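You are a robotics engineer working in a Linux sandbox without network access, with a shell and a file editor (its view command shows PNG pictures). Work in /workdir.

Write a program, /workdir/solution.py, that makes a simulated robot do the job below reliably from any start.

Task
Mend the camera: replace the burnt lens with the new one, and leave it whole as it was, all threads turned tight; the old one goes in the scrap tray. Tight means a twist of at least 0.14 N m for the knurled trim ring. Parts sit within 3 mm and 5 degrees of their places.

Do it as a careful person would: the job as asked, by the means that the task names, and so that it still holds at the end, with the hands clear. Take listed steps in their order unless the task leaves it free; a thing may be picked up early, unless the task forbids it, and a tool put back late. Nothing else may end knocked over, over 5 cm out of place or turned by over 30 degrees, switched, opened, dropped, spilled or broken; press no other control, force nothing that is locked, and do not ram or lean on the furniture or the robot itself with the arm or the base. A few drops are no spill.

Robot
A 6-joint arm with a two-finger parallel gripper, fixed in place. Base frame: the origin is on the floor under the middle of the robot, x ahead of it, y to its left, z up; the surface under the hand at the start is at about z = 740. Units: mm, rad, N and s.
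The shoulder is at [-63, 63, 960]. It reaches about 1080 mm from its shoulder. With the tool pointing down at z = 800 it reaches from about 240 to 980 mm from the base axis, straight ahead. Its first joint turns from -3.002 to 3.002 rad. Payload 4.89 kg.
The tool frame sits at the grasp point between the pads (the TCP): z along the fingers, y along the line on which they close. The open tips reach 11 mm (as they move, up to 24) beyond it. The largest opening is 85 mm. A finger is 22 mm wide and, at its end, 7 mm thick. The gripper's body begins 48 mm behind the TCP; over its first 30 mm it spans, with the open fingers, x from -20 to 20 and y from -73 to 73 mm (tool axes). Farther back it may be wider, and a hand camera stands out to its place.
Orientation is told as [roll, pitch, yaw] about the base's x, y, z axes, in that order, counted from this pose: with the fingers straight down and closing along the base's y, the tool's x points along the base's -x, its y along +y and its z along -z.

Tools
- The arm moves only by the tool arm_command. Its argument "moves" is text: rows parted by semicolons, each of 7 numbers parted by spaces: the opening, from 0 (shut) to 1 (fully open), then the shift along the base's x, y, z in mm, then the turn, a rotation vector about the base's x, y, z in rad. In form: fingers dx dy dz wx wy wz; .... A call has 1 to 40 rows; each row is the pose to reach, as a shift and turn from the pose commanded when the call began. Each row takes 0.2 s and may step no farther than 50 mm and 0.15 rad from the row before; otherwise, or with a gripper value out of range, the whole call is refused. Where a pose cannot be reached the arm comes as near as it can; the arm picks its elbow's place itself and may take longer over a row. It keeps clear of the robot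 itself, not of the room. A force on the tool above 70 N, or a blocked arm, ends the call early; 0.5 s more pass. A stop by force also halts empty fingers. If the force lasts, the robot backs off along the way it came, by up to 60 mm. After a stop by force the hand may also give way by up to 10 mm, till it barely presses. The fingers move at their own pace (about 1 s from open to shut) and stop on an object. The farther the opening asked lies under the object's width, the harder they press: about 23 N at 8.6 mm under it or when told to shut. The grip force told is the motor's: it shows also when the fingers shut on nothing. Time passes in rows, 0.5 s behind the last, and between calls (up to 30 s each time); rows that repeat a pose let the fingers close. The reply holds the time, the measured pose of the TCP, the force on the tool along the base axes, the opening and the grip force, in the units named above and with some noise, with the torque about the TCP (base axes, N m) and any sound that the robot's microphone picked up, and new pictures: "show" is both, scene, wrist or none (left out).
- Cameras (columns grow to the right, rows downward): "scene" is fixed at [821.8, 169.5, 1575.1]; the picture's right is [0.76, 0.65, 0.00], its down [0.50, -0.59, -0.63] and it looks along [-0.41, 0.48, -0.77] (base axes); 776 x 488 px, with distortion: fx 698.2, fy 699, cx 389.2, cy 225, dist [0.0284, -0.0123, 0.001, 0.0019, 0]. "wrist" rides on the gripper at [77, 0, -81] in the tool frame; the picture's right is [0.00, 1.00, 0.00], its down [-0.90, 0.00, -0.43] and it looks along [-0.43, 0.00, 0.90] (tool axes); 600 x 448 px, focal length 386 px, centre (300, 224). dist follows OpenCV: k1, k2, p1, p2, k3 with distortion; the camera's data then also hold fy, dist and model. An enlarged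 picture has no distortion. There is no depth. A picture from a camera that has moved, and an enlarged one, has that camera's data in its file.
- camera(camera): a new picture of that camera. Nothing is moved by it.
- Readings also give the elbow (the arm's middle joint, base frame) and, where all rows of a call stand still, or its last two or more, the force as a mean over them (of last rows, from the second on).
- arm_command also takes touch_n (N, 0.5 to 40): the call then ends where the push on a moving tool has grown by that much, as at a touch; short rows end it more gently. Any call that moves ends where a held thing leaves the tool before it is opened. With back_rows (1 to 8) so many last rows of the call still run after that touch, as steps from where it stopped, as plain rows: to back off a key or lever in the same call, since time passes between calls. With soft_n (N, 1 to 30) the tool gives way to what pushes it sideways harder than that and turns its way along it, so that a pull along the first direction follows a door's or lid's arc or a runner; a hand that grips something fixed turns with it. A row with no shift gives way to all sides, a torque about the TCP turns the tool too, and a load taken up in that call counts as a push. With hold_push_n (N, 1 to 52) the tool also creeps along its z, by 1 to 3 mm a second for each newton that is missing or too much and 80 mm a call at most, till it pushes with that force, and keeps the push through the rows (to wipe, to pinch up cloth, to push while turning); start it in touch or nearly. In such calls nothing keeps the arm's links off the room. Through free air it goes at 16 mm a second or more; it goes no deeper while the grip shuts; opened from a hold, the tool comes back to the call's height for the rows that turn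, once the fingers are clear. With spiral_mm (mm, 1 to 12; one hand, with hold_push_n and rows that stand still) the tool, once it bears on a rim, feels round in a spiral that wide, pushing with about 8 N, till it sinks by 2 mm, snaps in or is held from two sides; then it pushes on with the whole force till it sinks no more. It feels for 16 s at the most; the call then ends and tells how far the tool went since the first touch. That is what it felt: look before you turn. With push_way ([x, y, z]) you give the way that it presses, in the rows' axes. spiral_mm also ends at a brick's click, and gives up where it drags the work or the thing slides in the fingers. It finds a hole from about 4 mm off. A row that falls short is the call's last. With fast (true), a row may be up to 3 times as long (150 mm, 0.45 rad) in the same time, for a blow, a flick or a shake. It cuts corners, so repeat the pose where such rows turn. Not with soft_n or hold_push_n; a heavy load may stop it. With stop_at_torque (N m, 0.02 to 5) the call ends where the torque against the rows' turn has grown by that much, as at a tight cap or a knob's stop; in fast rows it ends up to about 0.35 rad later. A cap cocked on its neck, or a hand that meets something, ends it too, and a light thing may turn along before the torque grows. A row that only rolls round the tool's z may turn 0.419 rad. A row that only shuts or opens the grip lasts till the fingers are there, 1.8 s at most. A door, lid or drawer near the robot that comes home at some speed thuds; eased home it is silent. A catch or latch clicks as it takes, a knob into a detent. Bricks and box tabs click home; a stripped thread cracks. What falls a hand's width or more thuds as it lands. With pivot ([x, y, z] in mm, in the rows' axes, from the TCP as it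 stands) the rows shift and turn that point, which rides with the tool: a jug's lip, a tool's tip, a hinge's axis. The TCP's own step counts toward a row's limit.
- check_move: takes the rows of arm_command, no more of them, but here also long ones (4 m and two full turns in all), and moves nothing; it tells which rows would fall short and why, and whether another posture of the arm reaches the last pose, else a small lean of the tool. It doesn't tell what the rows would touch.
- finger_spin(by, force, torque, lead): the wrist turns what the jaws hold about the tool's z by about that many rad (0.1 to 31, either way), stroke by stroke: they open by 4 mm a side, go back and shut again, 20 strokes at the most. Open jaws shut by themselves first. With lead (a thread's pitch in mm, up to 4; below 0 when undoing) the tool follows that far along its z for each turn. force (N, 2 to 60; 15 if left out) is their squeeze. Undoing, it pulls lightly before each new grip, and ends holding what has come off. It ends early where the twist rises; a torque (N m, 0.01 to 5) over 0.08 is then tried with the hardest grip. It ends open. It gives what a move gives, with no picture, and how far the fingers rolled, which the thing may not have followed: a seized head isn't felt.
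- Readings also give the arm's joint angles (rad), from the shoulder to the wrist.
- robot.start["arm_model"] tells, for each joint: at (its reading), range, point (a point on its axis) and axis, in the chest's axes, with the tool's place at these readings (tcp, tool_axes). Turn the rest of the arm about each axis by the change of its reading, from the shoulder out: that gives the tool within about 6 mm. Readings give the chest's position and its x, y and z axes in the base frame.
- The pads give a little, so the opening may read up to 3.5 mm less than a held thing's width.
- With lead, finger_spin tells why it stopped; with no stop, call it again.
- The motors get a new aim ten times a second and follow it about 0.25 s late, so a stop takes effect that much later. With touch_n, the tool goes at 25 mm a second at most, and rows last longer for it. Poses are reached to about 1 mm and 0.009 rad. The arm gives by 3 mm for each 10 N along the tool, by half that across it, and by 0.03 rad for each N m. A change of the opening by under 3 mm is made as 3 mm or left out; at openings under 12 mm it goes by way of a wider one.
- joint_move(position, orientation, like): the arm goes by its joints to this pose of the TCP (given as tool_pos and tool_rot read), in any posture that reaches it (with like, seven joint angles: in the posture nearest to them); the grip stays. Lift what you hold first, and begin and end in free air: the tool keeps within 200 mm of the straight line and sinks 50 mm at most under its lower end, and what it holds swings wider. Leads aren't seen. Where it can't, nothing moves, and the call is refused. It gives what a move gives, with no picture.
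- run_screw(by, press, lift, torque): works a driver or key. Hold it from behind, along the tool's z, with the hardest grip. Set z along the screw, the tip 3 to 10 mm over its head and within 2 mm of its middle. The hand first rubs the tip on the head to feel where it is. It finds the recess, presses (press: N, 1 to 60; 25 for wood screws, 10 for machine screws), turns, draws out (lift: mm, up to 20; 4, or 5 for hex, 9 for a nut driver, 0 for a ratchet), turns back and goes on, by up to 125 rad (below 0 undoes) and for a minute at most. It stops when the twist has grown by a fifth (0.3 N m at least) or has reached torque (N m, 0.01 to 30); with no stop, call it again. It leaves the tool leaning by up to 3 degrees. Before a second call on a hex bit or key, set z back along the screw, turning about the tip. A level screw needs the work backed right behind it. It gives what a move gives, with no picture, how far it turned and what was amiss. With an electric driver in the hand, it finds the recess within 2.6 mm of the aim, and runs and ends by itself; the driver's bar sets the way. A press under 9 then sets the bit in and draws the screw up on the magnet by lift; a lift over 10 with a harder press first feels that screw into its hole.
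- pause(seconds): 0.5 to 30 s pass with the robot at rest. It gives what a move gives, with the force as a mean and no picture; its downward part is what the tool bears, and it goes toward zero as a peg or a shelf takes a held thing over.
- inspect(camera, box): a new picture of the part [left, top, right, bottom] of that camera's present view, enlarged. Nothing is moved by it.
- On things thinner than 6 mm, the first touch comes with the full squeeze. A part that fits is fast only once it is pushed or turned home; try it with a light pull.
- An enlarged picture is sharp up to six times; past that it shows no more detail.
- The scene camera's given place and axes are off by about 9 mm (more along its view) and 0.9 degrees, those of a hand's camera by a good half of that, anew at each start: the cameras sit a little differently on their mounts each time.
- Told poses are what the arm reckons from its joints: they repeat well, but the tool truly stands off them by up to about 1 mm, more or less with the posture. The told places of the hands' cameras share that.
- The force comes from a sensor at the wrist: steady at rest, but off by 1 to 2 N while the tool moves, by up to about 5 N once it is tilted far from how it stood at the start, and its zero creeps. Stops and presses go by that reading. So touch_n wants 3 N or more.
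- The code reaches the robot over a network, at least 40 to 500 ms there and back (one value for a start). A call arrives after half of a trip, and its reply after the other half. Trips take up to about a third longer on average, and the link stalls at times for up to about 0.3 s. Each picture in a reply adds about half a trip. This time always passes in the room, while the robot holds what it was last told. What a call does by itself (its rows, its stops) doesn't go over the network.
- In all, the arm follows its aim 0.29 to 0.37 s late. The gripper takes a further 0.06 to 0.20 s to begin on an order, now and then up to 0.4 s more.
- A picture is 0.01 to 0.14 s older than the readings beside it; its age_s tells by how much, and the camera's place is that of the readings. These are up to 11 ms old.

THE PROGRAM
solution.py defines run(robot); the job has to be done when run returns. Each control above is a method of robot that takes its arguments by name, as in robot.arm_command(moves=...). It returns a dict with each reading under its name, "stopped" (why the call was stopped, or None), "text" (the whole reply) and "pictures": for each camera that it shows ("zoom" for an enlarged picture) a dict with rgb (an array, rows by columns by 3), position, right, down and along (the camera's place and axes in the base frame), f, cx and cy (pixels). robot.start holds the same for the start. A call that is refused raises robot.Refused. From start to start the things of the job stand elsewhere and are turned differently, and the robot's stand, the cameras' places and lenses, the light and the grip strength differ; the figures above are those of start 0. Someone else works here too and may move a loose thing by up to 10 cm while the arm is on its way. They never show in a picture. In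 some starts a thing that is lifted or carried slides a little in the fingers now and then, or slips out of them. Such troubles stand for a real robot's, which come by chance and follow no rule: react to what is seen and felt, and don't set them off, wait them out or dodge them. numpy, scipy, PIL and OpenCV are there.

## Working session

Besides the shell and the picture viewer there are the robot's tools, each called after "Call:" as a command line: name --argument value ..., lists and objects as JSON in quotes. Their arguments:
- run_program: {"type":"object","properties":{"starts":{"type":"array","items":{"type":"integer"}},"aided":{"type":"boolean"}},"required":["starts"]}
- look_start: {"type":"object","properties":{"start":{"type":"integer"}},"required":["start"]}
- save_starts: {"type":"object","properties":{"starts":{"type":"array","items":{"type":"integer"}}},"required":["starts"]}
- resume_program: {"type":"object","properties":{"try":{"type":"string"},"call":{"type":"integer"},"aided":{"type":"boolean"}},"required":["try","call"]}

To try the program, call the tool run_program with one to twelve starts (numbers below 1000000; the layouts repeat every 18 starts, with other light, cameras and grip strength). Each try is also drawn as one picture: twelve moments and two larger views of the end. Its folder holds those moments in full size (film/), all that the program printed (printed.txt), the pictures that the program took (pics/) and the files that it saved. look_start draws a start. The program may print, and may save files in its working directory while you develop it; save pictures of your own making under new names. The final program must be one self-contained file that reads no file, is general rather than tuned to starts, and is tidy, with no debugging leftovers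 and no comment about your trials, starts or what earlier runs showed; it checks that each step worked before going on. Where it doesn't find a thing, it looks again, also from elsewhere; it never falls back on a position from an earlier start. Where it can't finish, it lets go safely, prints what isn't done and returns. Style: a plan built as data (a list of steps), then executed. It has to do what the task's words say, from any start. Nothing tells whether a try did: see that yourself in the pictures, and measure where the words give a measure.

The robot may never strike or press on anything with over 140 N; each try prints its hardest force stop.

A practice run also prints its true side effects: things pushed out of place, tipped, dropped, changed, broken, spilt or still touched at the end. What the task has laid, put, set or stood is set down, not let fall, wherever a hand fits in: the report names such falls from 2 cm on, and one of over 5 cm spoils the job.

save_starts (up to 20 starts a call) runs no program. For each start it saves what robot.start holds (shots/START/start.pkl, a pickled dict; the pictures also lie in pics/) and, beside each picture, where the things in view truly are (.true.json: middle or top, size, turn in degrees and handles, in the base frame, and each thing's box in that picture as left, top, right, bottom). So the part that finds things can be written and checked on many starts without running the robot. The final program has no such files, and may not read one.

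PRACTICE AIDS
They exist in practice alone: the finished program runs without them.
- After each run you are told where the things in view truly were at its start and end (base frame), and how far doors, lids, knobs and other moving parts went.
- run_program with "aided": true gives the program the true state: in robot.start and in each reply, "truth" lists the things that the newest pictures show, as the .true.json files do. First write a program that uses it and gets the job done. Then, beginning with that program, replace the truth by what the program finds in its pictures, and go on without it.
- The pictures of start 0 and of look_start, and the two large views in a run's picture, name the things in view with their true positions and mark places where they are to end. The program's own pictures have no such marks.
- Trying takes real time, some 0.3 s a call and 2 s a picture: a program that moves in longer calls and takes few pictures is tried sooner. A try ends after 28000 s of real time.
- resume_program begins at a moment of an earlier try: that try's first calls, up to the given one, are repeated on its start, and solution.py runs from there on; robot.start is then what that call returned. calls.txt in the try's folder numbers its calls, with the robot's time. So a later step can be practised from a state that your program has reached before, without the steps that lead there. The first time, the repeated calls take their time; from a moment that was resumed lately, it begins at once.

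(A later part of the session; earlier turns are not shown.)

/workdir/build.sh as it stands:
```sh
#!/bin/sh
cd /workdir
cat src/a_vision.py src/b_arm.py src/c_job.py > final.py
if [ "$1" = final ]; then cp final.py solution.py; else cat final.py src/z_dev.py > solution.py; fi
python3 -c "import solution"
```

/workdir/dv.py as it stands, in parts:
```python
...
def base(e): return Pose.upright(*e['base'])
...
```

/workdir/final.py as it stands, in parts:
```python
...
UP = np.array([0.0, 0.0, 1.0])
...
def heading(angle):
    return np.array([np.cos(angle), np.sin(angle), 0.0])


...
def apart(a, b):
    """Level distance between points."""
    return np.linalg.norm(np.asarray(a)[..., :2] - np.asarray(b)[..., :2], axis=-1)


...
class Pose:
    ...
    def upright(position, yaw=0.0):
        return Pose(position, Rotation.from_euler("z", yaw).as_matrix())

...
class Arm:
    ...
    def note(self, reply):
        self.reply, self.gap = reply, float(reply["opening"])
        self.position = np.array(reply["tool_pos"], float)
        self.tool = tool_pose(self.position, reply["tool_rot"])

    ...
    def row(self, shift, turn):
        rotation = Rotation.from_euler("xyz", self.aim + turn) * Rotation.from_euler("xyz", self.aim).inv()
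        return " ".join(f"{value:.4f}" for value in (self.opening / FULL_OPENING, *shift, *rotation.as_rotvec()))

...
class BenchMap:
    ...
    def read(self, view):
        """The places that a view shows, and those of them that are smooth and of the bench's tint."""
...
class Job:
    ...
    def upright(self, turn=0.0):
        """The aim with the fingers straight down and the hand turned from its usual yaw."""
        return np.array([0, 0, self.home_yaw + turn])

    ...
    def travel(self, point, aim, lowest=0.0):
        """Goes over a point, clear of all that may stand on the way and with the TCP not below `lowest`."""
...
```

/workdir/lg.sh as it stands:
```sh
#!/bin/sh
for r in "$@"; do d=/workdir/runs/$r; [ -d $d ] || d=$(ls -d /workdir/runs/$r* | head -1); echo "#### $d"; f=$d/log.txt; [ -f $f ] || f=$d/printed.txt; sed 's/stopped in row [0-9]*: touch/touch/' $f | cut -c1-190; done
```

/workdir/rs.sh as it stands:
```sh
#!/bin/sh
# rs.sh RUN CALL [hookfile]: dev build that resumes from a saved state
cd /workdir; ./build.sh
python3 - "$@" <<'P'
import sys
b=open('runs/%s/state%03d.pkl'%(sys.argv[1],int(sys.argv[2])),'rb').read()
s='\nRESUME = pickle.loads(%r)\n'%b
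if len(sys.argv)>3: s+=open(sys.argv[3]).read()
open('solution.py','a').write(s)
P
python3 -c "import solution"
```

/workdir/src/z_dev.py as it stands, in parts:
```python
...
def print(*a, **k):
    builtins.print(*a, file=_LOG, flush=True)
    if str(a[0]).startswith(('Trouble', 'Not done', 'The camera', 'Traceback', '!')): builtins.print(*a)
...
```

```bash
cd /workdir && ./lg.sh 023_start24 | sed -n '/put the dome back/,$p' | head -90; ls runs | tail -20
```

```text
== put the dome back @199 t=364 cpu=23
   examine@204 dome <392.0 579.2 740.2 y-0 t0.0> q [0.78]  TRUE [392.0, 579.0] foot 740.0 yaw -1.0 tilt 0
   grip@211 dome [-0.00 -0.04 27.90] pitch -0.0 roll -0.1 q [0.72, 0.72] gap 45.5 <391.8 579.0 755.3 y-0 t0.0>  TRUE [392.0, 579.0] foot 755.0 yaw -1.0 tilt 0
   grip@214 dome [0.25 0.49 27.90] pitch -0.0 roll -0.1 q [0.41, 0.46] gap 45.5 <560.7 660.5 799.3 y-0 t0.3>  TRUE [561.0, 660.0] foot 799.0 yaw -1.0 tilt 0
   stop@224 touch [561.5, 659.7, 800.5] [0.4, 0.2, 1.2] 45.5
   check_mounted@227 dome <561.4 659.9 772.2 y-0 t0.0> q [0.87, 0.87]  TRUE [561.0, 659.0] foot 772.0 yaw -1.0 tilt 0
== put the trim ring back @227 t=406 cpu=24
   examine@231 trim ring <587.1 534.7 740.3 y-140 t0.0> q [0.92]  TRUE [587.0, 535.0] foot 740.0 yaw -1.0 tilt 0
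   grip@240 trim ring [0.12 0.13 21.15] pitch -0.3 roll -0.1 q [0.84, 0.84] gap 58.7 <587.5 534.2 754.8 y-140 t0.1>  TRUE [587.0, 534.0] foot 755.0 yaw -1.0 tilt 0
   grip@243 trim ring [0.53 0.36 21.15] pitch -0.3 roll -0.1 q [0.92, 0.92] gap 58.1 <559.6 660.6 824.4 y-143 t0.3>  TRUE [560.0, 660.0] foot 824.0 yaw -4.0 tilt 0
   stop@252 touch [560.4, 660.2, 805.7] [0.2, -0.4, 2.4] 58.1
   MOVED clear dome [561.0, 659.0, 792.0] -> [579.0, 662.0, 794.0] 54.0 25 call 253
   check_mounted@255 trim ring None q [0.26, 0.21]  TRUE [573.0, 661.0] foot 761.0 yaw 5.0 tilt 22
   check_mounted@260 trim ring None q [0.24, 0.18]  TRUE [573.0, 661.0] foot 761.0 yaw 5.0 tilt 22
   examine@261 trim ring <569.7 660.9 773.0 y-135 t21.7> q [0.89]  TRUE [573.0, 661.0] foot 761.0 yaw 5.0 tilt 22
Trouble: the trim ring does not sit right
   stock@261 None [553.7 653.2 849.9] 85.1
== put the trim ring back @262 t=455 cpu=28
   examine@266 trim ring <570.0 661.3 773.0 y-135 t21.9> q [0.85]  TRUE [573.0, 661.0] foot 761.0 yaw 5.0 tilt 22
   MOVED clear dome [579.0, 662.0, 794.0] -> [574.0, 661.0, 795.0] 51.0 20 call 270
   grip@271 trim ring [0.38 0.13 20.30] pitch -0.4 roll -0.9 q [0.89, 0.9] gap 58.7 <569.8 661.5 792.4 y-135 t21.8>  TRUE [572.0, 662.0] foot 781.0 yaw 5.0 tilt 21
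   grip@274 trim ring [0.44 0.58 20.30] pitch -0.4 roll -0.9 q [0.86, 0.9] gap 58.7 <560.4 660.5 825.2 y-85 t0.4>  TRUE [561.0, 660.0] foot 824.0 yaw 54.0 tilt 1
   stop@276 touch [561.0, 660.3, 832.3] [0.5, 0.1, 1.5] 58.7
   grip@278 trim ring [0.54 0.47 20.30] pitch -0.4 roll -0.9 q [0.89, 0.9] gap 58.7 <559.5 660.1 815.5 y-85 t0.3>  TRUE [560.0, 660.0] foot 814.0 yaw 54.0 tilt 1
   stop@279 touch [560.5, 660.7, 831.9] [0.8, 0.0, 0.8] 58.7
   grip@281 trim ring [0.62 0.39 20.30] pitch -0.4 roll -0.9 q [0.85, 0.92] gap 58.7 <560.2 660.5 815.6 y-86 t0.4>  TRUE [560.0, 660.0] foot 814.0 yaw 54.0 tilt 2
   stop@282 touch [561.2, 660.7, 830.5] [0.9, 0.0, 1.1] 58.7
   grip@284 trim ring [0.34 0.55 20.39] pitch 1.0 roll -0.6 q [0.6, 0.89] gap 58.7 <561.2 660.9 814.2 y-86 t2.0>  TRUE [561.0, 661.0] foot 812.0 yaw 54.0 tilt 2
   stop@286 touch [560.3, 661.0, 830.8] [0.9, 0.4, 0.6] 58.7
   grip@288 trim ring [-0.03 0.63 20.39] pitch 2.0 roll -0.5 q [0.74, 0.89] gap 58.7 <559.8 660.6 814.5 y-86 t3.1>  TRUE [560.0, 660.0] foot 812.0 yaw 54.0 tilt 3
   stop@294 touch [562.2, 660.2, 829.3] [0.6, -0.1, 0.2] 58.7
   grip@296 trim ring [-0.04 0.18 20.60] pitch 3.4 roll -0.4 q [0.66, 0.89] gap 58.7 <562.0 660.1 812.9 y-86 t2.8>  TRUE [562.0, 660.0] foot 810.0 yaw 54.0 tilt 3
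   stop@299 touch [559.7, 660.3, 831.5] [1.0, 0.4, 1.2] 58.7
   grip@301 trim ring [-0.11 0.55 20.65] pitch 4.8 roll -0.4 q [0.63, 0.87] gap 58.7 <559.3 659.6 815.0 y-86 t2.9>  TRUE [559.0, 659.0] foot 812.0 yaw 54.0 tilt 3
   stop@303 touch [563.2, 662.9, 828.4] [0.7, 0.4, 0.7] 58.7
   grip@305 trim ring [-0.10 0.54 20.65] pitch 4.8 roll -0.4 q [0.81, 0.89] gap 58.7 <562.7 662.0 811.9 y-86 t1.8>  TRUE [563.0, 662.0] foot 810.0 yaw 54.0 tilt 3
   stop@308 touch [560.3, 660.7, 830.6] [1.1, 0.6, 0.4] 58.7
   grip@310 trim ring [-0.83 0.18 20.60] pitch 7.7 roll -0.4 q [0.35, 0.88] gap 58.7 <560.2 660.2 814.2 y-85 t4.5>  TRUE [560.0, 659.0] foot 811.0 yaw 54.0 tilt 5
   stop@312 touch [562.6, 662.5, 829.0] [0.7, 0.5, 0.7] 58.7
   grip@314 trim ring [-0.48 0.29 20.30] pitch 8.7 roll -0.3 q [0.69, 0.88] gap 58.7 <562.1 660.9 812.6 y-86 t3.1>  TRUE [562.0, 661.0] foot 810.0 yaw 54.0 tilt 3
   stop@316 touch [562.4, 661.3, 828.1] [0.5, 0.6, 0.3] 58.7
   grip@318 trim ring [-1.49 0.55 20.11] pitch 13.5 roll -0.1 q [0.32, 0.86] gap 58.7 <561.8 660.4 812.8 y-85 t7.1>  TRUE [561.0, 659.0] foot 808.0 yaw 54.0 tilt 8
   stop@324 touch [561.7, 664.2, 829.4] [0.6, 0.6, 1.0] 58.7
   grip@326 trim ring [-1.57 0.43 19.77] pitch 15.7 roll -0.0 q [0.41, 0.86] gap 58.7 <559.9 661.6 813.3 y-85 t4.3>  TRUE [560.0, 661.0] foot 810.0 yaw 54.0 tilt 5
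   stop@329 touch [560.9, 661.8, 830.5] [0.4, 0.6, 1.1] 58.7
   grip@331 trim ring [-1.79 0.40 19.88] pitch 17.8 roll -0.1 q [0.65, 0.85] gap 58.7 <559.3 659.4 815.4 y-85 t4.2>  TRUE [559.0, 659.0] foot 812.0 yaw 54.0 tilt 5
   stop@335 touch [564.6, 665.1, 827.1] [0.5, 0.4, 1.5] 58.7
   grip@337 trim ring [-2.05 0.23 19.88] pitch 17.8 roll -0.1 q [0.81, 0.81] gap 58.7 <563.0 662.1 811.7 y-85 t2.6>  TRUE [563.0, 662.0] foot 809.0 yaw 54.0 tilt 4
   spot@341 [587.12, 534.29, 740.2]
   grip@342 trim ring [-1.62 0.45 19.88] pitch 17.8 roll -0.1 q [0.81, 0.81] gap 58.7 <588.6 535.8 830.4 y-90 t19.9>  TRUE [587.0, 534.0] foot 818.0 yaw 50.0 tilt 21
   stop@345 touch [589.9, 537.9, 763.3] [0.5, 0.5, 1.9] 58.7
   examine@348 trim ring <588.4 535.2 740.5 y-90 t0.0> q [0.86]  TRUE [588.0, 535.0] foot 740.0 yaw 50.0 tilt 0
Trouble: the trim ring does not go in
   stock@348 None [594.  543.6 787.3] 71.9
== put the trim ring back @349 t=567 cpu=39
   examine@354 trim ring <588.1 535.0 740.3 y-90 t0.0> q [0.91]  TRUE [588.0, 535.0] foot 740.0 yaw 50.0 tilt 0
   grip@359 trim ring [0.59 0.65 20.86] pitch -2.2 roll -1.7 q [0.85, 0.85] gap 59.2 <588.0 535.1 755.2 y-90 t0.1>  TRUE [588.0, 535.0] foot 755.0 yaw 50.0 tilt 0
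   grip@362 trim ring [0.27 0.08 20.86] pitch -2.2 roll -1.7 q [0.91, 0.91] gap 59.2 <561.1 660.7 824.5 y-86 t2.5>  TRUE [561.0, 660.0] foot 822.0 yaw 54.0 tilt 3
   stop@367 touch [559.5, 660.4, 830.2] [0.4, 0.1, -0.1] 59.2
   grip@369 trim ring [-0.07 0.83 20.64] pitch 3.7 roll -1.4 q [0.2, 0.86] gap 59.2 <561.0 661.4 813.7 y-86 t8.3>  TRUE [560.0, 660.0] foot 808.0 yaw 54.0 tilt 9
   stop@373 touch [559.7, 660.9, 830.8] [0.9, 0.1, 0.1] 59.2
   grip@375 trim ring [-0.54 0.60 20.53] pitch 10.7 roll -1.5 q [0.26, 0.86] gap 59.2 <560.3 660.5 814.5 y-85 t9.6>  TRUE [560.0, 660.0] foot 808.0 yaw 54.0 tilt 10
   stop@378 touch [562.7, 663.4, 828.3] [1.1, 0.3, 1.0] 59.2
   grip@380 trim ring [-0.90 0.58 20.51] pitch 12.2 roll -1.4 q [0.66, 0.84] gap 59.2 <562.1 661.6 812.1 y-86 t4.6>  TRUE [562.0, 661.0] foot 808.0 yaw 54.0 tilt 5
   stop@382 touch [561.9, 663.5, 828.7] [0.9, 0.6, 0.4] 59.2
   grip@384 trim ring [-1.13 0.22 20.15] pitch 15.0 roll -1.3 q [0.35, 0.84] gap 59.2 <560.7 660.9 813.4 y-86 t5.9>  TRUE [560.0, 660.0] foot 809.0 yaw 54.0 tilt 6
   stop@387 touch [562.6, 663.1, 828.3] [0.7, 0.5, 0.7] 59.2
   grip@389 trim ring [-1.72 0.56 20.20] pitch 17.9 roll -1.1 q [0.46, 0.83] gap 59.2 <561.7 661.0 812.2 y-85 t6.1>  TRUE [561.0, 660.0] foot 807.0 yaw 54.0 tilt 6
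   stop@392 touch [561.0, 663.1, 829.7] [0.5, 0.6, 0.6] 59.2
   grip@394 trim ring [-2.09 0.50 19.99] pitch 21.3 roll -1.3 q [0.46, 0.78] gap 58.7 <559.8 659.0 814.2 y-85 t6.3>  TRUE [559.0, 658.0] foot 809.0 yaw 55.0 tilt 7
   stop@396 touch [564.5, 666.0, 826.9] [0.9, 0.5, 1.8] 58.7
   grip@398 trim ring [-2.21 0.09 19.99] pitch 21.3 roll -1.3 q [0.76, 0.81] gap 58.7 <562.8 662.1 811.1 y-85 t3.8>  TRUE [562.0, 662.0] foot 807.0 yaw 54.0 tilt 5
   stop@400 touch [561.0, 664.1, 829.4] [0.8, 0.8, 1.3] 58.7
   grip@402 trim ring [-1.71 0.23 19.99] pitch 21.3 roll -1.3 q [0.76, 0.82] gap 58.7 <558.9 660.0 814.1 y-85 t3.8>  TRUE [558.0, 660.0] foot 809.0 yaw 54.0 tilt 6
   stop@404 touch [563.9, 664.7, 826.1] [0.9, 0.4, 1.6] 58.7
   grip@406 trim ring [-2.19 0.66 19.63] pitch 24.3 roll -1.2 q [0.56, 0.87] gap 58.7 <561.9 661.2 811.1 y-85 t6.8>  TRUE [561.0, 660.0] foot 805.0 yaw 54.0 tilt 7
   stop@410 touch [563.5, 664.3, 825.9] [0.6, 0.8, 1.1] 58.7
   grip@412 trim ring [-2.08 0.67 19.63] pitch 24.3 roll -1.2 q [0.74, 0.84] gap 58.7 <561.4 660.2 811.5 y-85 t6.1>  TRUE [561.0, 660.0] foot 804.0 yaw 55.0 tilt 10
   stop@414 touch [562.1, 665.4, 826.8] [0.9, 0.6, 1.1] 58.7
   grip@416 trim ring [-2.70 0.63 19.72] pitch 28.2 roll -1.2 q [0.71, 0.84] gap 58.7 <560.4 662.0 811.6 y-85 t9.8>  TRUE [560.0, 661.0] foot 804.0 yaw 55.0 tilt 11
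   stop@418 touch [560.8, 662.2, 826.8] [0.9, 0.4, 0.9] 58.7
   grip@420 trim ring [-2.58 0.55 19.72] pitch 28.2 roll -1.2 q [0.73, 0.83] gap 58.7 <559.0 658.6 811.3 y-85 t9.9>  TRUE [558.0, 657.0] foot 803.0 yaw 55.0 tilt 12
   stop@424 touch [563.8, 666.0, 825.1] [0.5, 0.8, 2.2] 58.7
   grip@426 trim ring [-2.71 0.51 19.72] pitch 28.2 roll -1.2 q [0.76, 0.84] gap 58.7 <561.9 662.4 809.0 y-85 t10.0>  TRUE [561.0, 661.0] foot 801.0 yaw 55.0 tilt 13
   note@428 out of reach, approached as far as the arm can: row 2 (row 2: joint 3 at its end (1 is at the shoulder); short by 7.0 mm and 0.0 rad)
   spot@430 [587.12, 534.29, 740.2]
   grip@431 trim ring [-2.25 0.72 19.72] pitch 28.2 roll -1.2 q [0.9, 0.89] gap 58.7 <589.4 536.3 835.0 y-88 t32.7>  TRUE [587.0, 533.0] foot 816.0 yaw 52.0 tilt 35
   stop@434 touch [591.4, 538.6, 766.2] [0.6, 0.5, 1.5] 58.7
   examine@437 trim ring <587.6 535.0 740.3 y-87 t0.0> q [0.92]  TRUE [588.0, 535.0] foot 740.0 yaw 52.0 tilt 0
Trouble: the trim ring does not go in
021_start5
021_start6
021_start8
021_start9
022_start16
023_start18
023_start19
023_start20
023_start21
023_start22
023_start23
023_start24
023_start25
023_start26
023_start27
023_start28
023_start29
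024_start24
025_start24
026_start24
```

```bash
cd /workdir && ./lg.sh 024_start24 | cut -c1-200 | head -90; cat h_arm.py; ./lg.sh 026_start24 | grep '^!' | head -70
```

```text
#### /workdir/runs/024_start24
   examine@5 trim ring <587.1 534.9 740.4 y-140 t0.0> q [0.93]  TRUE [587.0, 535.0] foot 740.0 yaw -1.0 tilt 0
! closing 58 gap 58.7 1.1
! closing 57 gap 58.7 20.7
! closing 55 gap 58.7 17.1
! closing 52 gap 58.7 27.4
! closing 48 gap 58.3 35.4
   examine@23 trim ring <587.0 534.9 740.5 y-140 t0.0> q [0.92]  TRUE [587.0, 535.0] foot 740.0 yaw -1.0 tilt 0
   grip@28 trim ring [0.10 0.47 20.95] pitch -0.3 roll -0.2 q [0.84, 0.85] gap 58.3 <587.0 535.2 755.2 y-140 t0.0>  TRUE [587.0, 535.0] foot 755.0 yaw -1.0 tilt 0
! closing 48 gap 58.3 32.3
   grip@31 trim ring [-0.22 0.31 20.95] pitch -0.3 roll -0.2 q [0.89, 0.89] gap 58.1 <560.5 660.6 824.7 y-144 t0.1>  TRUE [561.0, 660.0] foot 824.0 yaw -4.0 tilt 0
   stop@38 touch [559.4, 660.5, 805.6] [0.6, 0.0, 0.6] 58.1
! (0, 0) HIT 0.0 0.87 foot 44.5 [0.6, 0.0, 0.6] [0.0, 0.06, 0.01] dome after 0.5 -0.3 0.88 [560.0, 660.0] foot 772.0 yaw -1.0 tilt 0
! (0, 0) in  0.07 0.02 foot 38.0 [0.4, 0.2, 0.8] [-0.03, 0.04, 0.01] dome after 0.4 -0.3 0.88 [560.0, 660.0] foot 772.0 yaw -1.0 tilt 0
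   stop@55 touch [559.0, 660.3, 805.6] [0.5, -0.3, 0.8] 58.1
! (0, 0.7) HIT -0.41 1.05 foot 44.5 [0.5, -0.3, 0.8] [0.03, 0.04, 0.02] dome after 0.4 0.0 0.88 [560.0, 660.0] foot 772.0 yaw -1.0 tilt 0
! (0, -0.7) in  -0.27 -0.66 foot 37.4 [0.3, 0.1, 0.4] [-0.02, 0.02, 0.01] dome after 0.3 -0.3 0.82 [560.0, 660.0] foot 772.0 yaw -1.0 tilt 0
   stop@72 touch [559.8, 661.0, 805.5] [0.6, -0.2, 0.4] 58.1
! (0, 0.7) HIT 0.64 0.89 foot 44.4 [0.6, -0.2, 0.4] [0.01, 0.05, -0.01] dome after 0.6 -0.7 0.88 [561.0, 660.0] foot 772.0 yaw -1.0 tilt 0
! (0, 0) in  0.28 -0.07 foot 37.0 [0.5, 0.3, 0.6] [-0.04, 0.04, 0.02] dome after 0.5 -0.4 0.88 [561.0, 660.0] foot 772.0 yaw -1.0 tilt 0
! (0.7, 0) in  0.52 0.26 foot 37.1 [0.5, -0.1, 0.5] [0.01, 0.02, 0.01] dome after 0.7 -0.4 0.88 [561.0, 660.0] foot 772.0 yaw -1.0 tilt 0
   stop@98 touch [560.0, 659.5, 805.3] [0.5, 0.3, 1.6] 58.1
! (-0.7, 0) HIT -0.38 -0.23 foot 44.2 [0.5, 0.3, 1.6] [-0.03, 0.02, 0.02] dome after 1.1 -0.2 0.88 [561.0, 660.0] foot 772.0 yaw -1.0 tilt 0
! (0.7, 0) in  1.13 -0.0 foot 37.1 [0.0, -0.2, 0.3] [0.02, -0.03, 0.03] dome after 0.9 -0.4 0.82 [561.0, 660.0] foot 772.0 yaw -1.0 tilt 0
   stop@112 touch [558.6, 658.9, 805.2] [0.5, 0.1, 0.2] 58.1
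! (-1.2, 0) HIT -1.74 0.46 foot 44.1 [0.5, 0.1, 0.2] [-0.01, 0.03, 0.02] dome after -0.7 0.3 0.88 [559.0, 660.0] foot 772.0 yaw -2.0 tilt 0
   stop@120 touch [560.6, 661.3, 805.6] [0.1, 0.3, 0.2] 58.1
! (1.2, 0) HIT 1.39 0.47 foot 44.5 [0.1, 0.3, 0.2] [-0.02, -0.01, 0.0] dome after 1.6 -0.5 0.88 [561.0, 660.0] foot 772.0 yaw 12.0 tilt 0
   stop@128 touch [560.2, 660.2, 805.8] [0.7, 0.2, 1.5] 58.1
! (0, 0) HIT 0.29 0.07 foot 44.7 [0.7, 0.2, 1.5] [-0.04, 0.08, 0.02] dome after 1.5 0.0 0.88 [561.0, 661.0] foot 772.0 yaw 12.0 tilt 0
   stop@136 touch [559.5, 661.3, 805.4] [0.2, 0.3, 1.2] 58.1
! (0, 1.2) HIT 0.68 1.31 foot 44.3 [0.2, 0.3, 1.2] [-0.04, 0.01, 0.01] dome after 1.2 0.3 0.88 [560.0, 661.0] foot 772.0 yaw 12.0 tilt 0
   stop@144 touch [560.9, 660.2, 805.8] [0.4, 0.5, 0.6] 58.1
! (0, -1.2) HIT 0.74 -0.47 foot 44.7 [0.4, 0.5, 0.6] [-0.07, 0.02, 0.03] dome after 1.3 0.5 0.82 [560.0, 661.0] foot 772.0 yaw 12.0 tilt 0
   stop@152 touch [559.9, 659.5, 805.8] [0.8, -0.2, 1.2] 58.1
! (0, 0) HIT -0.44 -0.15 foot 44.7 [0.8, -0.2, 1.2] [0.03, 0.08, 0.02] dome after 0.5 0.2 0.82 [560.0, 660.0] foot 772.0 yaw 12.0 tilt 0
   grip@155 trim ring [0.22 0.02 20.95] pitch -0.3 roll -0.2 q [0.91, 0.9] gap 58.1 <560.0 659.7 791.6 y-144 t0.2>  TRUE [560.0, 659.0] foot 791.0 yaw -5.0 tilt 0
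   spot@160 [587.12, 534.29, 740.2]
   grip@161 trim ring [0.07 0.53 20.95] pitch -0.3 roll -0.2 q [0.89, 0.9] gap 58.1 <587.2 534.6 824.6 y-144 t0.2>  TRUE [587.0, 534.0] foot 824.0 yaw -5.0 tilt 0
   stop@164 touch [587.7, 534.0, 761.4] [0.3, 0.0, 0.9] 58.1
   examine@167 trim ring <587.1 534.3 740.2 y-144 t0.0> q [0.92]  TRUE [587.0, 534.0] foot 740.0 yaw -5.0 tilt 0
   examine@172 trim ring <587.3 534.4 740.4 y-144 t0.0> q [0.92]  TRUE [587.0, 534.0] foot 740.0 yaw -5.0 tilt 0
   grip@177 trim ring [0.21 0.27 20.69] pitch -0.5 roll -0.2 q [0.86, 0.86] gap 58.1 <586.7 534.6 755.3 y-144 t0.0>  TRUE [587.0, 534.0] foot 755.0 yaw -5.0 tilt 0
! closing 55.5 gap 58.1 21.0
   grip@180 trim ring [0.44 0.48 20.69] pitch -0.5 roll -0.2 q [0.89, 0.89] gap 58.1 <559.9 660.7 824.7 y-144 t0.0>  TRUE [560.0, 660.0] foot 824.0 yaw -5.0 tilt 0
   stop@184 touch [560.6, 660.4, 803.5] [0.7, -0.1, 1.4] 58.1
! (0, 0) HIT 0.12 0.02 foot 42.6 [0.7, -0.1, 1.4] [0.0, 0.06, 0.01] dome after 0.3 0.7 0.88 [560.0, 660.0] foot 772.0 yaw 12.0 tilt 0
! (0, 0) in  -0.35 0.41 foot 37.7 [0.6, -0.2, 0.6] [-0.01, 0.06, 0.02] dome after 0.3 0.6 0.88 [560.0, 660.0] foot 772.0 yaw 12.0 tilt 0
! (0, 0.7) in  0.31 0.57 foot 37.8 [0.3, 0.0, 0.6] [-0.01, 0.02, 0.02] dome after 0.3 0.6 0.86 [560.0, 660.0] foot 772.0 yaw 12.0 tilt 0
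   stop@211 touch [560.7, 659.7, 803.5] [0.1, -0.2, 1.4] 58.1
! (0, -0.7) HIT -0.36 -0.51 foot 42.6 [0.1, -0.2, 1.4] [-0.03, 0.03, 0.03] dome after -0.3 0.3 0.84 [560.0, 660.0] foot 772.0 yaw 12.0 tilt 0
! (0, 0.7) in  -0.16 0.96 foot 37.0 [0.3, 0.0, 0.4] [-0.02, 0.01, 0.05] dome after 0.4 0.4 0.86 [560.0, 660.0] foot 772.0 yaw 12.0 tilt 0
! (0, 0) in  -0.14 0.32 foot 37.3 [0.8, -0.2, 0.1] [0.03, 0.06, 0.02] dome after -0.1 0.3 0.86 [560.0, 660.0] foot 772.0 yaw 12.0 tilt 0
   stop@234 touch [560.8, 660.6, 803.3] [0.4, 0.2, 0.5] 58.1
! (0.7, 0) HIT 0.4 -0.01 foot 42.4 [0.4, 0.2, 0.5] [-0.05, 0.02, 0.03] dome after 0.1 0.5 0.88 [560.0, 660.0] foot 772.0 yaw 12.0 tilt 0
   stop@243 touch [559.5, 659.4, 803.2] [0.9, 0.1, 0.6] 58.1
! (-0.7, 0) HIT -1.36 0.22 foot 42.3 [0.9, 0.1, 0.6] [-0.01, 0.09, 0.01] dome after 0.1 0.6 0.88 [559.0, 660.0] foot 772.0 yaw 12.0 tilt 0
! (0.7, 0) in  0.63 -0.6 foot 37.9 [0.2, 0.1, 0.4] [-0.03, -0.04, 0.01] dome after 0.0 0.1 0.82 [560.0, 660.0] foot 772.0 yaw 12.0 tilt 0
   stop@261 touch [560.2, 660.5, 803.2] [0.5, -0.5, 1.2] 58.1
! (-1.2, 0) HIT -0.06 0.39 foot 42.3 [0.5, -0.5, 1.2] [0.03, 0.03, 0.02] dome after 0.3 0.2 0.82 [560.0, 660.0] foot 772.0 yaw 13.0 tilt 0
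   stop@269 touch [561.3, 661.1, 803.4] [0.5, 0.0, 1.0] 58.1
! (1.2, 0) HIT 1.1 -0.07 foot 42.5 [0.5, 0.0, 1.0] [-0.02, 0.03, 0.01] dome after 0.4 0.4 0.88 [560.0, 660.0] foot 772.0 yaw 13.0 tilt 0
! (0, 0) in  -0.44 -0.71 foot 37.7 [-0.1, -0.3, 0.6] [0.05, -0.06, 0.0] dome after 0.2 -0.1 0.88 [560.0, 660.0] foot 772.0 yaw 13.0 tilt 0
   stop@284 touch [559.5, 661.2, 803.1] [0.5, -0.2, 1.0] 58.1
! (0, 1.2) HIT 0.02 1.37 foot 42.2 [0.5, -0.2, 1.0] [-0.01, 0.04, 0.0] dome after -0.0 -0.1 0.8 [560.0, 660.0] foot 772.0 yaw 13.0 tilt 0
   stop@293 touch [561.5, 659.4, 803.4] [0.4, -0.1, 1.5] 58.1
! (0, -1.2) HIT -0.07 -1.31 foot 42.5 [0.4, -0.1, 1.5] [0.05, 0.0, 0.01] dome after 0.3 -0.1 0.86 [560.0, 660.0] foot 772.0 yaw 13.0 tilt 0
! (0, 0) in  0.13 0.94 foot 38.0 [0.4, 0.1, 1.0] [-0.01, -0.01, 0.01] dome after 0.1 -0.4 0.82 [560.0, 660.0] foot 772.0 yaw 13.0 tilt 0
   grip@302 trim ring [0.64 0.05 18.61] pitch -0.8 roll -0.2 q [0.47, 0.9] gap 58.1 <559.6 660.6 793.6 y-145 t0.3>  TRUE [560.0, 661.0] foot 793.0 yaw -6.0 tilt 0
   spot@307 [587.12, 534.29, 740.2]
   grip@308 trim ring [0.63 0.28 18.61] pitch -0.8 roll -0.2 q [0.88, 0.88] gap 58.1 <587.0 534.1 827.6 y-145 t0.3>  TRUE [587.0, 534.0] foot 827.0 yaw -6.0 tilt 0
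   stop@311 touch [588.0, 534.3, 760.2] [0.5, 0.0, 1.2] 58.1
   examine@314 trim ring <587.5 533.8 740.3 y-146 t0.0> q [0.93]  TRUE [588.0, 534.0] foot 740.0 yaw -6.0 tilt 0
The camera is mended.
def _t(job):
    arm = job.arm
    p = job.base.position + [-60, -80, 110]
    job.travel(p, job.upright(), p[2])
    ahead = heading(arm.aim[2]); side = np.cross(UP, ahead)
    B = np.array([ahead, side, UP])
    def call(path, **k):
        rows = [arm.row(np.array(s, float) @ B, np.zeros(3)) for s in path]
        arm.note(job.robot.arm_command(moves=';'.join(rows + rows[-1:]), **k)); _t.c = _t.c + np.array(path[-1], float) @ B
        return B @ (arm.position - _t.c)
    _t.c = arm.position.copy()
    def show(tag, ds): print('!', tag, ' | '.join('%.1f %.1f %.1f' % tuple(d) for d in ds))
    show('side.15', [call([(0, .15, 0)]) for i in range(16)])
    show('fwd.15', [call([(.15, 0, 0)]) for i in range(16)])
    show('wig s+3', [call([(0, 3, 0), (0, .23, 0)]) for i in range(8)])
    show('wig s-3', [call([(0, -3, 0), (0, .23, 0)]) for i in range(8)])
    show('up3 s.23', [call([(0, 0, 3), (0, .23, 0)]) for i in range(8)])
    show('up3 f.23', [call([(0, 0, 3), (.23, 0, 0)]) for i in range(8)])
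    show('dn2 s.23', [call([(0, .23, -2)], touch_n=3.5) for i in range(8)])
    show('dn1x3 f.23', [call([(.23, 0, -1), (.23, 0, -2), (.23, 0, -3)], touch_n=3.5) for i in range(8)])
def HOOK(job, steps):
    return [('t', _t)]
! side.15 0.1 0.1 -0.1 | 0.0 -0.2 -0.1 | 0.2 0.9 -0.2 | 0.1 0.7 -0.2 | 0.1 0.5 -0.2 | 0.1 0.4 -0.2 | 0.1 0.2 -0.2 | 0.1 0.1 -0.2 | 0.1 -0.1 -0.2 | 0.3 0.7 -0.1 | 0.3 0.6 -0.1 | 0.3 0.4 -0.1 
! fwd.15 0.2 -0.2 -0.1 | 0.0 -0.2 -0.1 | -0.1 -0.2 -0.1 | -0.3 -0.2 -0.1 | -0.4 -0.2 -0.1 | 0.2 0.5 0.0 | 0.1 0.5 0.1 | -0.0 0.5 0.1 | -0.2 0.5 0.1 | -0.4 0.5 0.1 | -0.5 0.5 0.1 | 0.2 0.6 -0
! wig s+3 -0.3 0.0 0.1 | -0.3 0.2 -0.5 | -0.2 0.4 -0.3 | -0.3 0.0 -0.2 | -0.2 0.2 0.0 | -0.2 0.4 0.2 | -0.1 0.1 0.2 | -0.2 0.1 -0.4
! wig s-3 0.1 0.3 -0.3 | 0.2 0.2 -0.3 | -0.6 0.5 -0.5 | -0.5 0.5 -0.5 | -0.5 0.5 -0.6 | -0.5 0.0 -0.6 | -0.5 0.1 -0.6 | -0.6 0.3 -0.8
! up3 s.23 -0.5 -0.0 -0.5 | -0.6 -0.3 -0.4 | -0.6 0.1 -0.3 | -0.7 -0.1 -0.5 | -0.7 -0.3 -0.4 | -0.5 0.5 -0.5 | -0.5 -0.3 -0.3 | -2.0 -0.5 0.0
! up3 f.23 -0.8 -0.3 -0.2 | -1.2 0.8 -0.5 | -1.5 0.7 -0.3 | -1.7 0.7 0.0 | -1.0 0.4 -0.2 | -1.2 0.4 -0.3 | -1.6 0.4 0.2 | -1.8 0.4 -0.1
! dn2 s.23 -1.6 0.2 -0.4 | -1.7 0.1 -0.2 | -1.8 0.9 -0.6 | -1.8 0.7 -0.6 | -1.8 0.4 -0.6 | -1.6 0.2 -0.6 | -1.8 0.1 -0.5 | -1.7 0.4 -0.2
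! dn1x3 f.23 -1.8 0.3 0.0 | -2.0 0.3 -0.1 | -1.5 0.3 -0.4 | -1.9 0.3 -0.2 | -1.9 0.4 -0.1 | -1.9 0.3 -0.1 | -2.4 0.2 -0.1 | -1.3 0.5 0.0
```

```bash
cd /workdir && for d in runs/021_* runs/023_*; do echo "## $d"; sed -n '/== put the dome back/,/== turn the trim/p' $d/log.txt | grep -E 'stop@|check_mounted' | head -5 | sed 's/stopped in row [0-9]*: //' | cut -c1-150;  grep ' cal ' $d/log.txt | tail -1 | cut -c1-120; done
```

```text
## runs/021_start1
## runs/021_start11
## runs/021_start12
## runs/021_start13
## runs/021_start15
## runs/021_start16
## runs/021_start17
## runs/021_start4
## runs/021_start5
## runs/021_start6
## runs/021_start8
## runs/021_start9
## runs/023_start18
   stop@230 touch [610.2, 657.8, 798.2] [0.4, 0.3, 1.5] 46.1
   check_mounted@233 dome <610.4 657.9 770.9 y0 t0.0> q [0.87, 0.87]  TRUE [610.0, 658.0] foot 772.0 yaw 4.0 tilt 0
   stop@259 touch [610.6, 659.2, 789.1] [-0.2, 0.3, 0.6] 58.0
   check_mounted@262 trim ring <610.6 659.0 768.7 y-161 t0.2> q [0.82, 0.51]  TRUE [610.0, 660.0] foot 770.0 yaw -4.0 tilt 0
   cal [0.326, -0.515, 2.972, -0.006, 0.002, -0.002] <610.8 659.2 738.8 y0 t0.0> [0.9  0.71 0.85 0.66 0.77 0.73 0.83 0.9
## runs/023_start19
   check_mounted@214 dome <509.7 662.0 771.6 y0 t0.0> q [0.87, 0.87]  TRUE [511.0, 661.0] foot 772.0 yaw -6.0 tilt 0
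   stop@234 touch [509.0, 661.2, 804.1] [-0.2, -0.1, 0.8] 58.5
   check_mounted@237 trim ring <510.6 662.1 779.2 y-140 t10.5> q [0.68, 0.27]  TRUE [511.0, 661.0] foot 771.0 yaw -1.0 tilt 13
   stop@262 touch [509.0, 660.6, 804.6] [0.0, -0.6, 0.7] 58.5
   check_mounted@265 trim ring None q [0.33, 0.26]  TRUE [443.0, 576.0] foot 740.0 yaw -124.0 tilt 180
   cal [-3.2, 5.68, 4.253, -0.007, 0.0, -0.014] <508.7 661.0 739.6 y0 t0.0> [0.75 0.73 0.76 0.66 0.76 0.72 0.84 0.89 0.8
## runs/023_start20
   stop@227 touch [509.3, 710.2, 799.3] [-0.6, 0.3, 1.2] 44.6
   check_mounted@230 dome <509.6 710.9 771.3 y0 t0.0> q [0.87, 0.87]  TRUE [510.0, 710.0] foot 772.0 yaw -1.0 tilt 0
   stop@268 touch [509.5, 711.2, 787.3] [-0.2, -0.2, 0.6] 58.0
   check_mounted@271 trim ring <509.0 710.8 769.0 y-158 t0.2> q [0.85, 0.59]  TRUE [510.0, 710.0] foot 770.0 yaw 0.0 tilt 0
   cal [-2.722, -5.268, -1.158, -0.003, -0.001, -0.001] <509.3 711.0 739.2 y0 t0.0> [0.72 0.57 0.84 0.66 0.62 0.67 0.81 
## runs/023_start21
   stop@225 touch [659.7, 659.8, 800.1] [-0.6, 0.5, 0.7] 46.1
   check_mounted@228 dome <660.4 659.9 772.0 y-0 t0.0> q [0.75, 0.74]  TRUE [660.0, 660.0] foot 772.0 yaw 0.0 tilt 0
   stop@253 touch [660.9, 660.3, 790.3] [-0.6, -0.2, 0.4] 58.8
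   check_mounted@256 trim ring <660.6 659.6 769.6 y-157 t0.1> q [0.82, 0.63]  TRUE [660.0, 660.0] foot 770.0 yaw 1.0 tilt 0
   cal [2.959, 4.713, -1.399, 0.0, -0.002, -0.004] <660.9 659.8 740.0 y-0 t0.0> [0.75 0.9  0.66 0.66 0.73 0.73 0.84 0.89
## runs/023_start22
   check_mounted@221 dome <611.5 657.7 771.6 y-0 t0.0> q [0.87, 0.87]  TRUE [611.0, 659.0] foot 772.0 yaw -1.0 tilt 0
   stop@247 touch [610.8, 659.0, 790.2] [-0.1, -0.9, 0.1] 58.8
   check_mounted@250 trim ring <611.2 658.4 769.3 y-157 t0.1> q [0.87, 0.6]  TRUE [610.0, 660.0] foot 770.0 yaw 0.0 tilt 0
   cal [-2.006, 0.768, 3.802, 0.011, 0.004, -0.008] <611.2 658.6 739.6 y-0 t0.0> [0.89 0.66 0.74 0.49 0.84 0.76 0.7  0.8
## runs/023_start23
   stop@222 touch [560.5, 710.3, 800.0] [0.0, 0.2, 0.8] 45.5
   check_mounted@225 dome <560.5 710.5 771.7 y0 t0.0> q [0.87, 0.87]  TRUE [560.0, 711.0] foot 772.0 yaw 0.0 tilt 0
   stop@245 touch [559.5, 708.9, 804.7] [0.2, 0.6, 0.8] 58.3
   check_mounted@248 trim ring <560.1 710.3 779.1 y-158 t9.1> q [0.62, 0.22]  TRUE [560.0, 711.0] foot 771.0 yaw -1.0 tilt 13
   stop@276 touch [560.7, 709.4, 804.3] [0.1, 0.5, 0.9] 58.3
   cal [2.859, 2.829, -2.973, -0.001, 0.0, 0.002] <560.2 709.2 739.7 y-0 t0.0> [0.72 0.86 0.87 0.81 0.83 0.68 0.89 0.88 
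## runs/023_start24
   stop@224 touch [561.5, 659.7, 800.5] [0.4, 0.2, 1.2] 45.5
   check_mounted@227 dome <561.4 659.9 772.2 y-0 t0.0> q [0.87, 0.87]  TRUE [561.0, 659.0] foot 772.0 yaw -1.0 tilt 0
   stop@252 touch [560.4, 660.2, 805.7] [0.2, -0.4, 2.4] 58.1
   check_mounted@255 trim ring None q [0.26, 0.21]  TRUE [573.0, 661.0] foot 761.0 yaw 5.0 tilt 22
   check_mounted@260 trim ring None q [0.24, 0.18]  TRUE [573.0, 661.0] foot 761.0 yaw 5.0 tilt 22
   cal [-4.26, 3.428, -5.043, 0.007, -0.002, -0.002] <560.1 660.4 740.2 y0 t0.0> [0.5  0.87 0.85 0.58 0.81 0.71 0.89 0.8
## runs/023_start25
   check_mounted@231 dome <510.1 659.1 771.6 y-0 t0.0> q [0.83, 0.83]  TRUE [510.0, 660.0] foot 772.0 yaw -1.0 tilt 0
   stop@256 touch [510.0, 659.2, 790.1] [0.5, 0.1, 0.2] 58.4
   check_mounted@259 trim ring <509.9 659.2 769.5 y-141 t0.1> q [0.86, 0.59]  TRUE [510.0, 660.0] foot 770.0 yaw -1.0 tilt 0
   cal [-5.246, -3.237, -12.963, -0.001, 0.001, -0.002] <509.9 659.6 739.6 y-0 t0.0> [0.6  0.59 0.68 0.59 0.6  0.68 0.77
## runs/023_start26
   check_mounted@225 dome <609.7 660.3 772.0 y0 t0.0> q [0.87, 0.87]  TRUE [610.0, 660.0] foot 772.0 yaw 0.0 tilt 0
   stop@250 touch [609.7, 659.3, 790.8] [-0.3, -0.1, 0.0] 58.8
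   check_mounted@253 trim ring <610.1 659.5 769.8 y-158 t0.1> q [0.83, 0.58]  TRUE [610.0, 660.0] foot 770.0 yaw 0.0 tilt 0
   cal [2.281, 0.949, 0.955, -0.005, -0.004, 0.001] <610.4 659.7 740.0 y-0 t0.0> [0.79 0.65 0.83 0.65 0.77 0.7  0.85 0.8
## runs/023_start27
   check_mounted@222 dome <610.0 658.8 770.6 y-0 t0.0> q [0.88, 0.86]  TRUE [609.0, 660.0] foot 772.0 yaw -4.0 tilt 0
   stop@252 touch [610.1, 659.3, 789.4] [0.2, -0.7, 0.8] 58.9
   check_mounted@255 trim ring <610.5 659.1 768.4 y-140 t0.2> q [0.83, 0.53]  TRUE [610.0, 660.0] foot 770.0 yaw 0.0 tilt 0
   cal [-1.206, -0.23, 19.57, 0.001, -0.002, 0.005] <610.5 659.2 738.6 y0 t0.0> [0.8  0.75 0.66 0.44 0.72 0.68 0.78 0.83
## runs/023_start28
   check_mounted@235 dome <609.7 660.6 771.0 y-0 t0.0> q [0.86, 0.87]  TRUE [610.0, 660.0] foot 772.0 yaw -28.0 tilt 0
   stop@256 touch [609.8, 660.0, 789.2] [0.1, -0.4, 0.4] 58.8
   check_mounted@259 trim ring <609.2 659.8 768.9 y-139 t0.1> q [0.8, 0.55]  TRUE [610.0, 660.0] foot 770.0 yaw 0.0 tilt 0
   cal [-0.219, 0.503, -1.104, 0.004, -0.001, 0.001] <609.3 660.1 739.0 y-0 t0.0> [0.76 0.91 0.74 0.53 0.7  0.72 0.74 0.
## runs/023_start29
   check_mounted@230 dome <560.6 660.1 771.8 y-0 t0.0> q [0.87, 0.86]  TRUE [561.0, 660.0] foot 772.0 yaw 0.0 tilt 0
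   stop@253 touch [559.2, 659.2, 799.7] [0.4, -0.8, 0.2] 58.7
   check_mounted@256 trim ring <559.7 659.3 769.8 y-159 t0.0> q [0.81, 0.61]  TRUE [560.0, 660.0] foot 770.0 yaw -1.0 tilt 0
   cal [4.334, 0.506, -4.566, -0.009, 0.007, 0.003] <560.0 659.6 739.8 y-0 t0.0> [0.87 0.71 0.79 0.64 0.61 0.7  0.7  0.8sed: can't read runs/021_start1/log.txt: No such file or directory
grep: runs/021_start1/log.txt: No such file or directory
sed: can't read runs/021_start11/log.txt: No such file or directory
grep: runs/021_start11/log.txt: No such file or directory
sed: can't read runs/021_start12/log.txt: No such file or directory
grep: runs/021_start12/log.txt: No such file or directory
sed: can't read runs/021_start13/log.txt: No such file or directory
grep: runs/021_start13/log.txt: No such file or directory
sed: can't read runs/021_start15/log.txt: No such file or directory
grep: runs/021_start15/log.txt: No such file or directory
sed: can't read runs/021_start16/log.txt: No such file or directory
grep: runs/021_start16/log.txt: No such file or directory
sed: can't read runs/021_start17/log.txt: No such file or directory
grep: runs/021_start17/log.txt: No such file or directory
sed: can't read runs/021_start4/log.txt: No such file or directory
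grep: runs/021_start4/log.txt: No such file or directory
sed: can't read runs/021_start5/log.txt: No such file or directory
grep: runs/021_start5/log.txt: No such file or directory
sed: can't read runs/021_start6/log.txt: No such file or directory
grep: runs/021_start6/log.txt: No such file or directory
sed: can't read runs/021_start8/log.txt: No such file or directory
grep: runs/021_start8/log.txt: No such file or directory
sed: can't read runs/021_start9/log.txt: No such file or directory
grep: runs/021_start9/log.txt: No such file or directory
```

```bash
cd /workdir && cat > h_arm.py <<'E'
def _t(job):
    arm = job.arm
    p = job.base.position + [0, 0, 125]
    job.travel(p, job.upright(), p[2])
    ahead = heading(arm.aim[2]); side = np.cross(UP, ahead)
    B = np.array([ahead, side, UP])
    rng = np.random.default_rng(1)
    def call(path, **k):
        rows = [arm.row(np.array(s, float), np.zeros(3)) for s in path]
        arm.note(job.robot.arm_command(moves=';'.join(rows + rows[-1:]), **k))
    def e(t): return '%5.2f %5.2f' % tuple((B @ (arm.position - t))[:2])
    variants = {
      'hop3': lambda m: [m + 3 * UP, m + 2 * UP, m + UP, m],
      'hop6': lambda m: [m + 6 * UP, m + 6 * UP, m + 4 * UP, m + 2 * UP, m],
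      'hopw': lambda m: [m + 3 * UP + 1.5 * side, m + 3 * UP - 1.0 * side, m + 2 * UP, m + UP, m],
    }
    for name, path in variants.items():
        for i in range(7):
            t = p + np.array([*rng.uniform(-1.5, 1.5, 2), 0])
            out = []
            for k in range(5):
                m = t - arm.position
                call(path(m), touch_n=3.5); out.append(e(t))
                if apart(t, arm.position) < 0.3: break
            out.append('dn')
            call([-UP, -2 * UP, -3 * UP], touch_n=3.5); out.append(e(t))
            call([-UP, -2 * UP, -3 * UP], touch_n=3.5); out.append(e(t))
            call([3 * UP, 6 * UP])
            print('!', name, ' | '.join(out))
def HOOK(job, steps):
    return [('t', _t)]
E
./rs.sh 023_start24 227 h_arm.py
```

```text
(no output)
```

Call:
resume_program --try "023_start24" --call 227 --aided true

```text
start 24: the program ran to its end; ended at 620 s after 129 calls; force stops 0; side effects: none; picture: runs/027_start24/film.png
truly, at the start (base frame, mm): new lens middle [487.0, 571.0, 752.0], turned -121.0 degrees; lamp ring middle [560.0, 660.0, 776.0], turned 0.0 degrees; clear dome middle [560.0, 660.0, 792.0], turned 0.0 degrees; knurled trim ring middle [560.0, 660.0, 774.0], turned 0.0 degrees; burnt lens middle [560.0, 660.0, 778.0], turned 0.0 degrees; wdc scrap top [390.0, 710.0, 744.0], turned 0.0 degrees; keypad board middle [210.0, 590.0, 764.0], turned 0.0 degrees; switch plate middle [210.0, 670.0, 756.0], turned 0.0 degrees; plate holder middle [210.0, 670.0, 747.0], turned 0.0 degrees
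truly, at the end (base frame, mm): new lens middle [560.0, 660.0, 778.0], turned -180.0 degrees; lamp ring middle [561.0, 659.0, 776.0], turned 0.0 degrees; clear dome middle [561.0, 659.0, 792.0], turned -1.0 degrees; knurled trim ring middle [587.0, 535.0, 747.0], turned -1.0 degrees; burnt lens middle [390.0, 711.0, 756.0], turned 0.0 degrees; scrap tray middle [390.0, 710.0, 753.0], turned 0.0 degrees; camera parts holder middle [745.0, 680.0, 743.0], turned 0.0 degrees; leaflet middle [672.0, 922.0, 873.0], turned 2.0 degrees; switch plate middle [210.0, 670.0, 756.0], turned 0.0 degrees; plate holder middle [210.0, 670.0, 747.0], turned 0.0 degrees
! hop3  0.85  0.85 | -0.24 -0.20 | -0.23 -0.05 | dn | -0.28  0.16 | -0.06  0.21
! hop3  0.77 -0.14 | -0.49  0.11 | -0.41  0.18 |  0.43  0.10 |  0.07  0.06 | dn |  0.01  0.14 |  0.09  0.20
! hop3 -0.18 -0.14 | dn | -0.32 -0.13 | -0.18 -0.14
! hop3  0.51 -0.42 | -0.34  0.43 | -0.08 -0.66 |  0.14  0.32 | -0.06  0.41 | dn |  0.08 -0.39 | -0.21 -0.50
! hop3  0.16 -0.10 | dn |  0.23 -0.18 |  0.23 -0.18
! hop3 -0.33  0.28 |  0.80  0.18 | -0.20 -0.65 | -0.11  0.33 | -0.11  0.33 | dn | -0.24  0.49 | -0.15  0.69
! hop3  0.21  0.64 |  0.07 -0.12 | dn | -0.01 -0.33 |  0.22 -0.14
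! hop6 -0.15 -0.16 | dn | -0.29 -0.14 | -0.01 -0.17
! hop6  0.30 -0.31 |  0.03  0.64 | -0.33 -0.18 |  0.10 -0.22 | dn |  0.30 -0.31 |  0.38 -0.24
! hop6  0.30  0.35 | -0.00 -0.69 |  0.16  0.37 |  0.15 -0.56 |  0.12  0.72 | dn | -1.02  0.68 | -1.03  0.54
! hop6  0.69 -0.05 | -0.60 -0.22 |  0.69 -0.05 | -0.30 -0.10 | -0.23 -0.04 | dn | -0.23 -0.04 | -0.23 -0.04
! hop6 -0.16  0.03 | dn |  0.06  0.08 | -0.08  0.10
! hop6  0.29 -0.08 | dn |  0.65 -0.04 |  0.71 -0.12
! hop6  0.03  0.14 | dn |  0.18  0.27 |  0.10  0.21
! hopw  0.26 -0.11 | dn |  0.33 -0.18 |  0.33 -0.18
! hopw -0.08 -0.70 |  0.02  0.43 | -0.40 -0.31 |  0.42  0.11 |  0.04  0.57 | dn | -0.09 -0.05 |  0.14  0.14
! hopw -0.60 -0.19 |  0.60 -0.23 | -0.51  0.01 |  0.48  0.07 | -0.64  0.16 | dn | -0.57  0.23 | -0.57  0.23
! hopw  0.66 -0.48 | -0.19  0.37 | -0.34 -0.54 |  0.83  0.71 |  0.07 -0.72 | dn | -0.12 -0.49 | -0.05 -0.42
! hopw -0.14  0.26 | dn | -0.22  0.19 |  0.00  0.24
! hopw -0.57 -0.94 |  0.09  0.14 | dn |  0.23  0.12 |  0.38  0.25
! hopw -0.63  0.11 |  0.69 -0.22 | -0.39  0.44 | -0.45 -0.26 |  0.79  0.13 | dn |  0.44  0.23 |  0.52  0.29
The camera is mended.
```

```bash
cd /workdir && python3 - <<'E'
s=open('h_arm.py').read()
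a=s.index("    variants = {"); b=s.index("def HOOK")
s=s[:a]+'''    hop = lambda m, h: [m + h * UP, m + h * UP * 2 / 3, m + h * UP / 3, m]
    for name, gain, h in (('g.5 h3', .5, 3), ('g.35 h3', .35, 3), ('g.5 h2', .5, 2)):
        for i in range(9):
            t = p + np.array([*rng.uniform(-1.5, 1.5, 2), 0])
            out = []
            for k in range(7):
                m = t - arm.position
                if k: m = m * gain
                call(hop(m, h), touch_n=3.5); out.append(e(t))
                if apart(t, arm.position) < 0.3: break
            out.append('dn')
            call([-UP, -2 * UP, -3 * UP, -4 * UP], touch_n=3.5); out.append(e(t))
            call([2 * UP, 4 * UP])
            print('!', name, ' | '.join(out))
'''+s[b:]
open('h_arm.py','w').write(s)
E
./rs.sh 023_start19 214 h_arm.py
```

```text
(no output)
```

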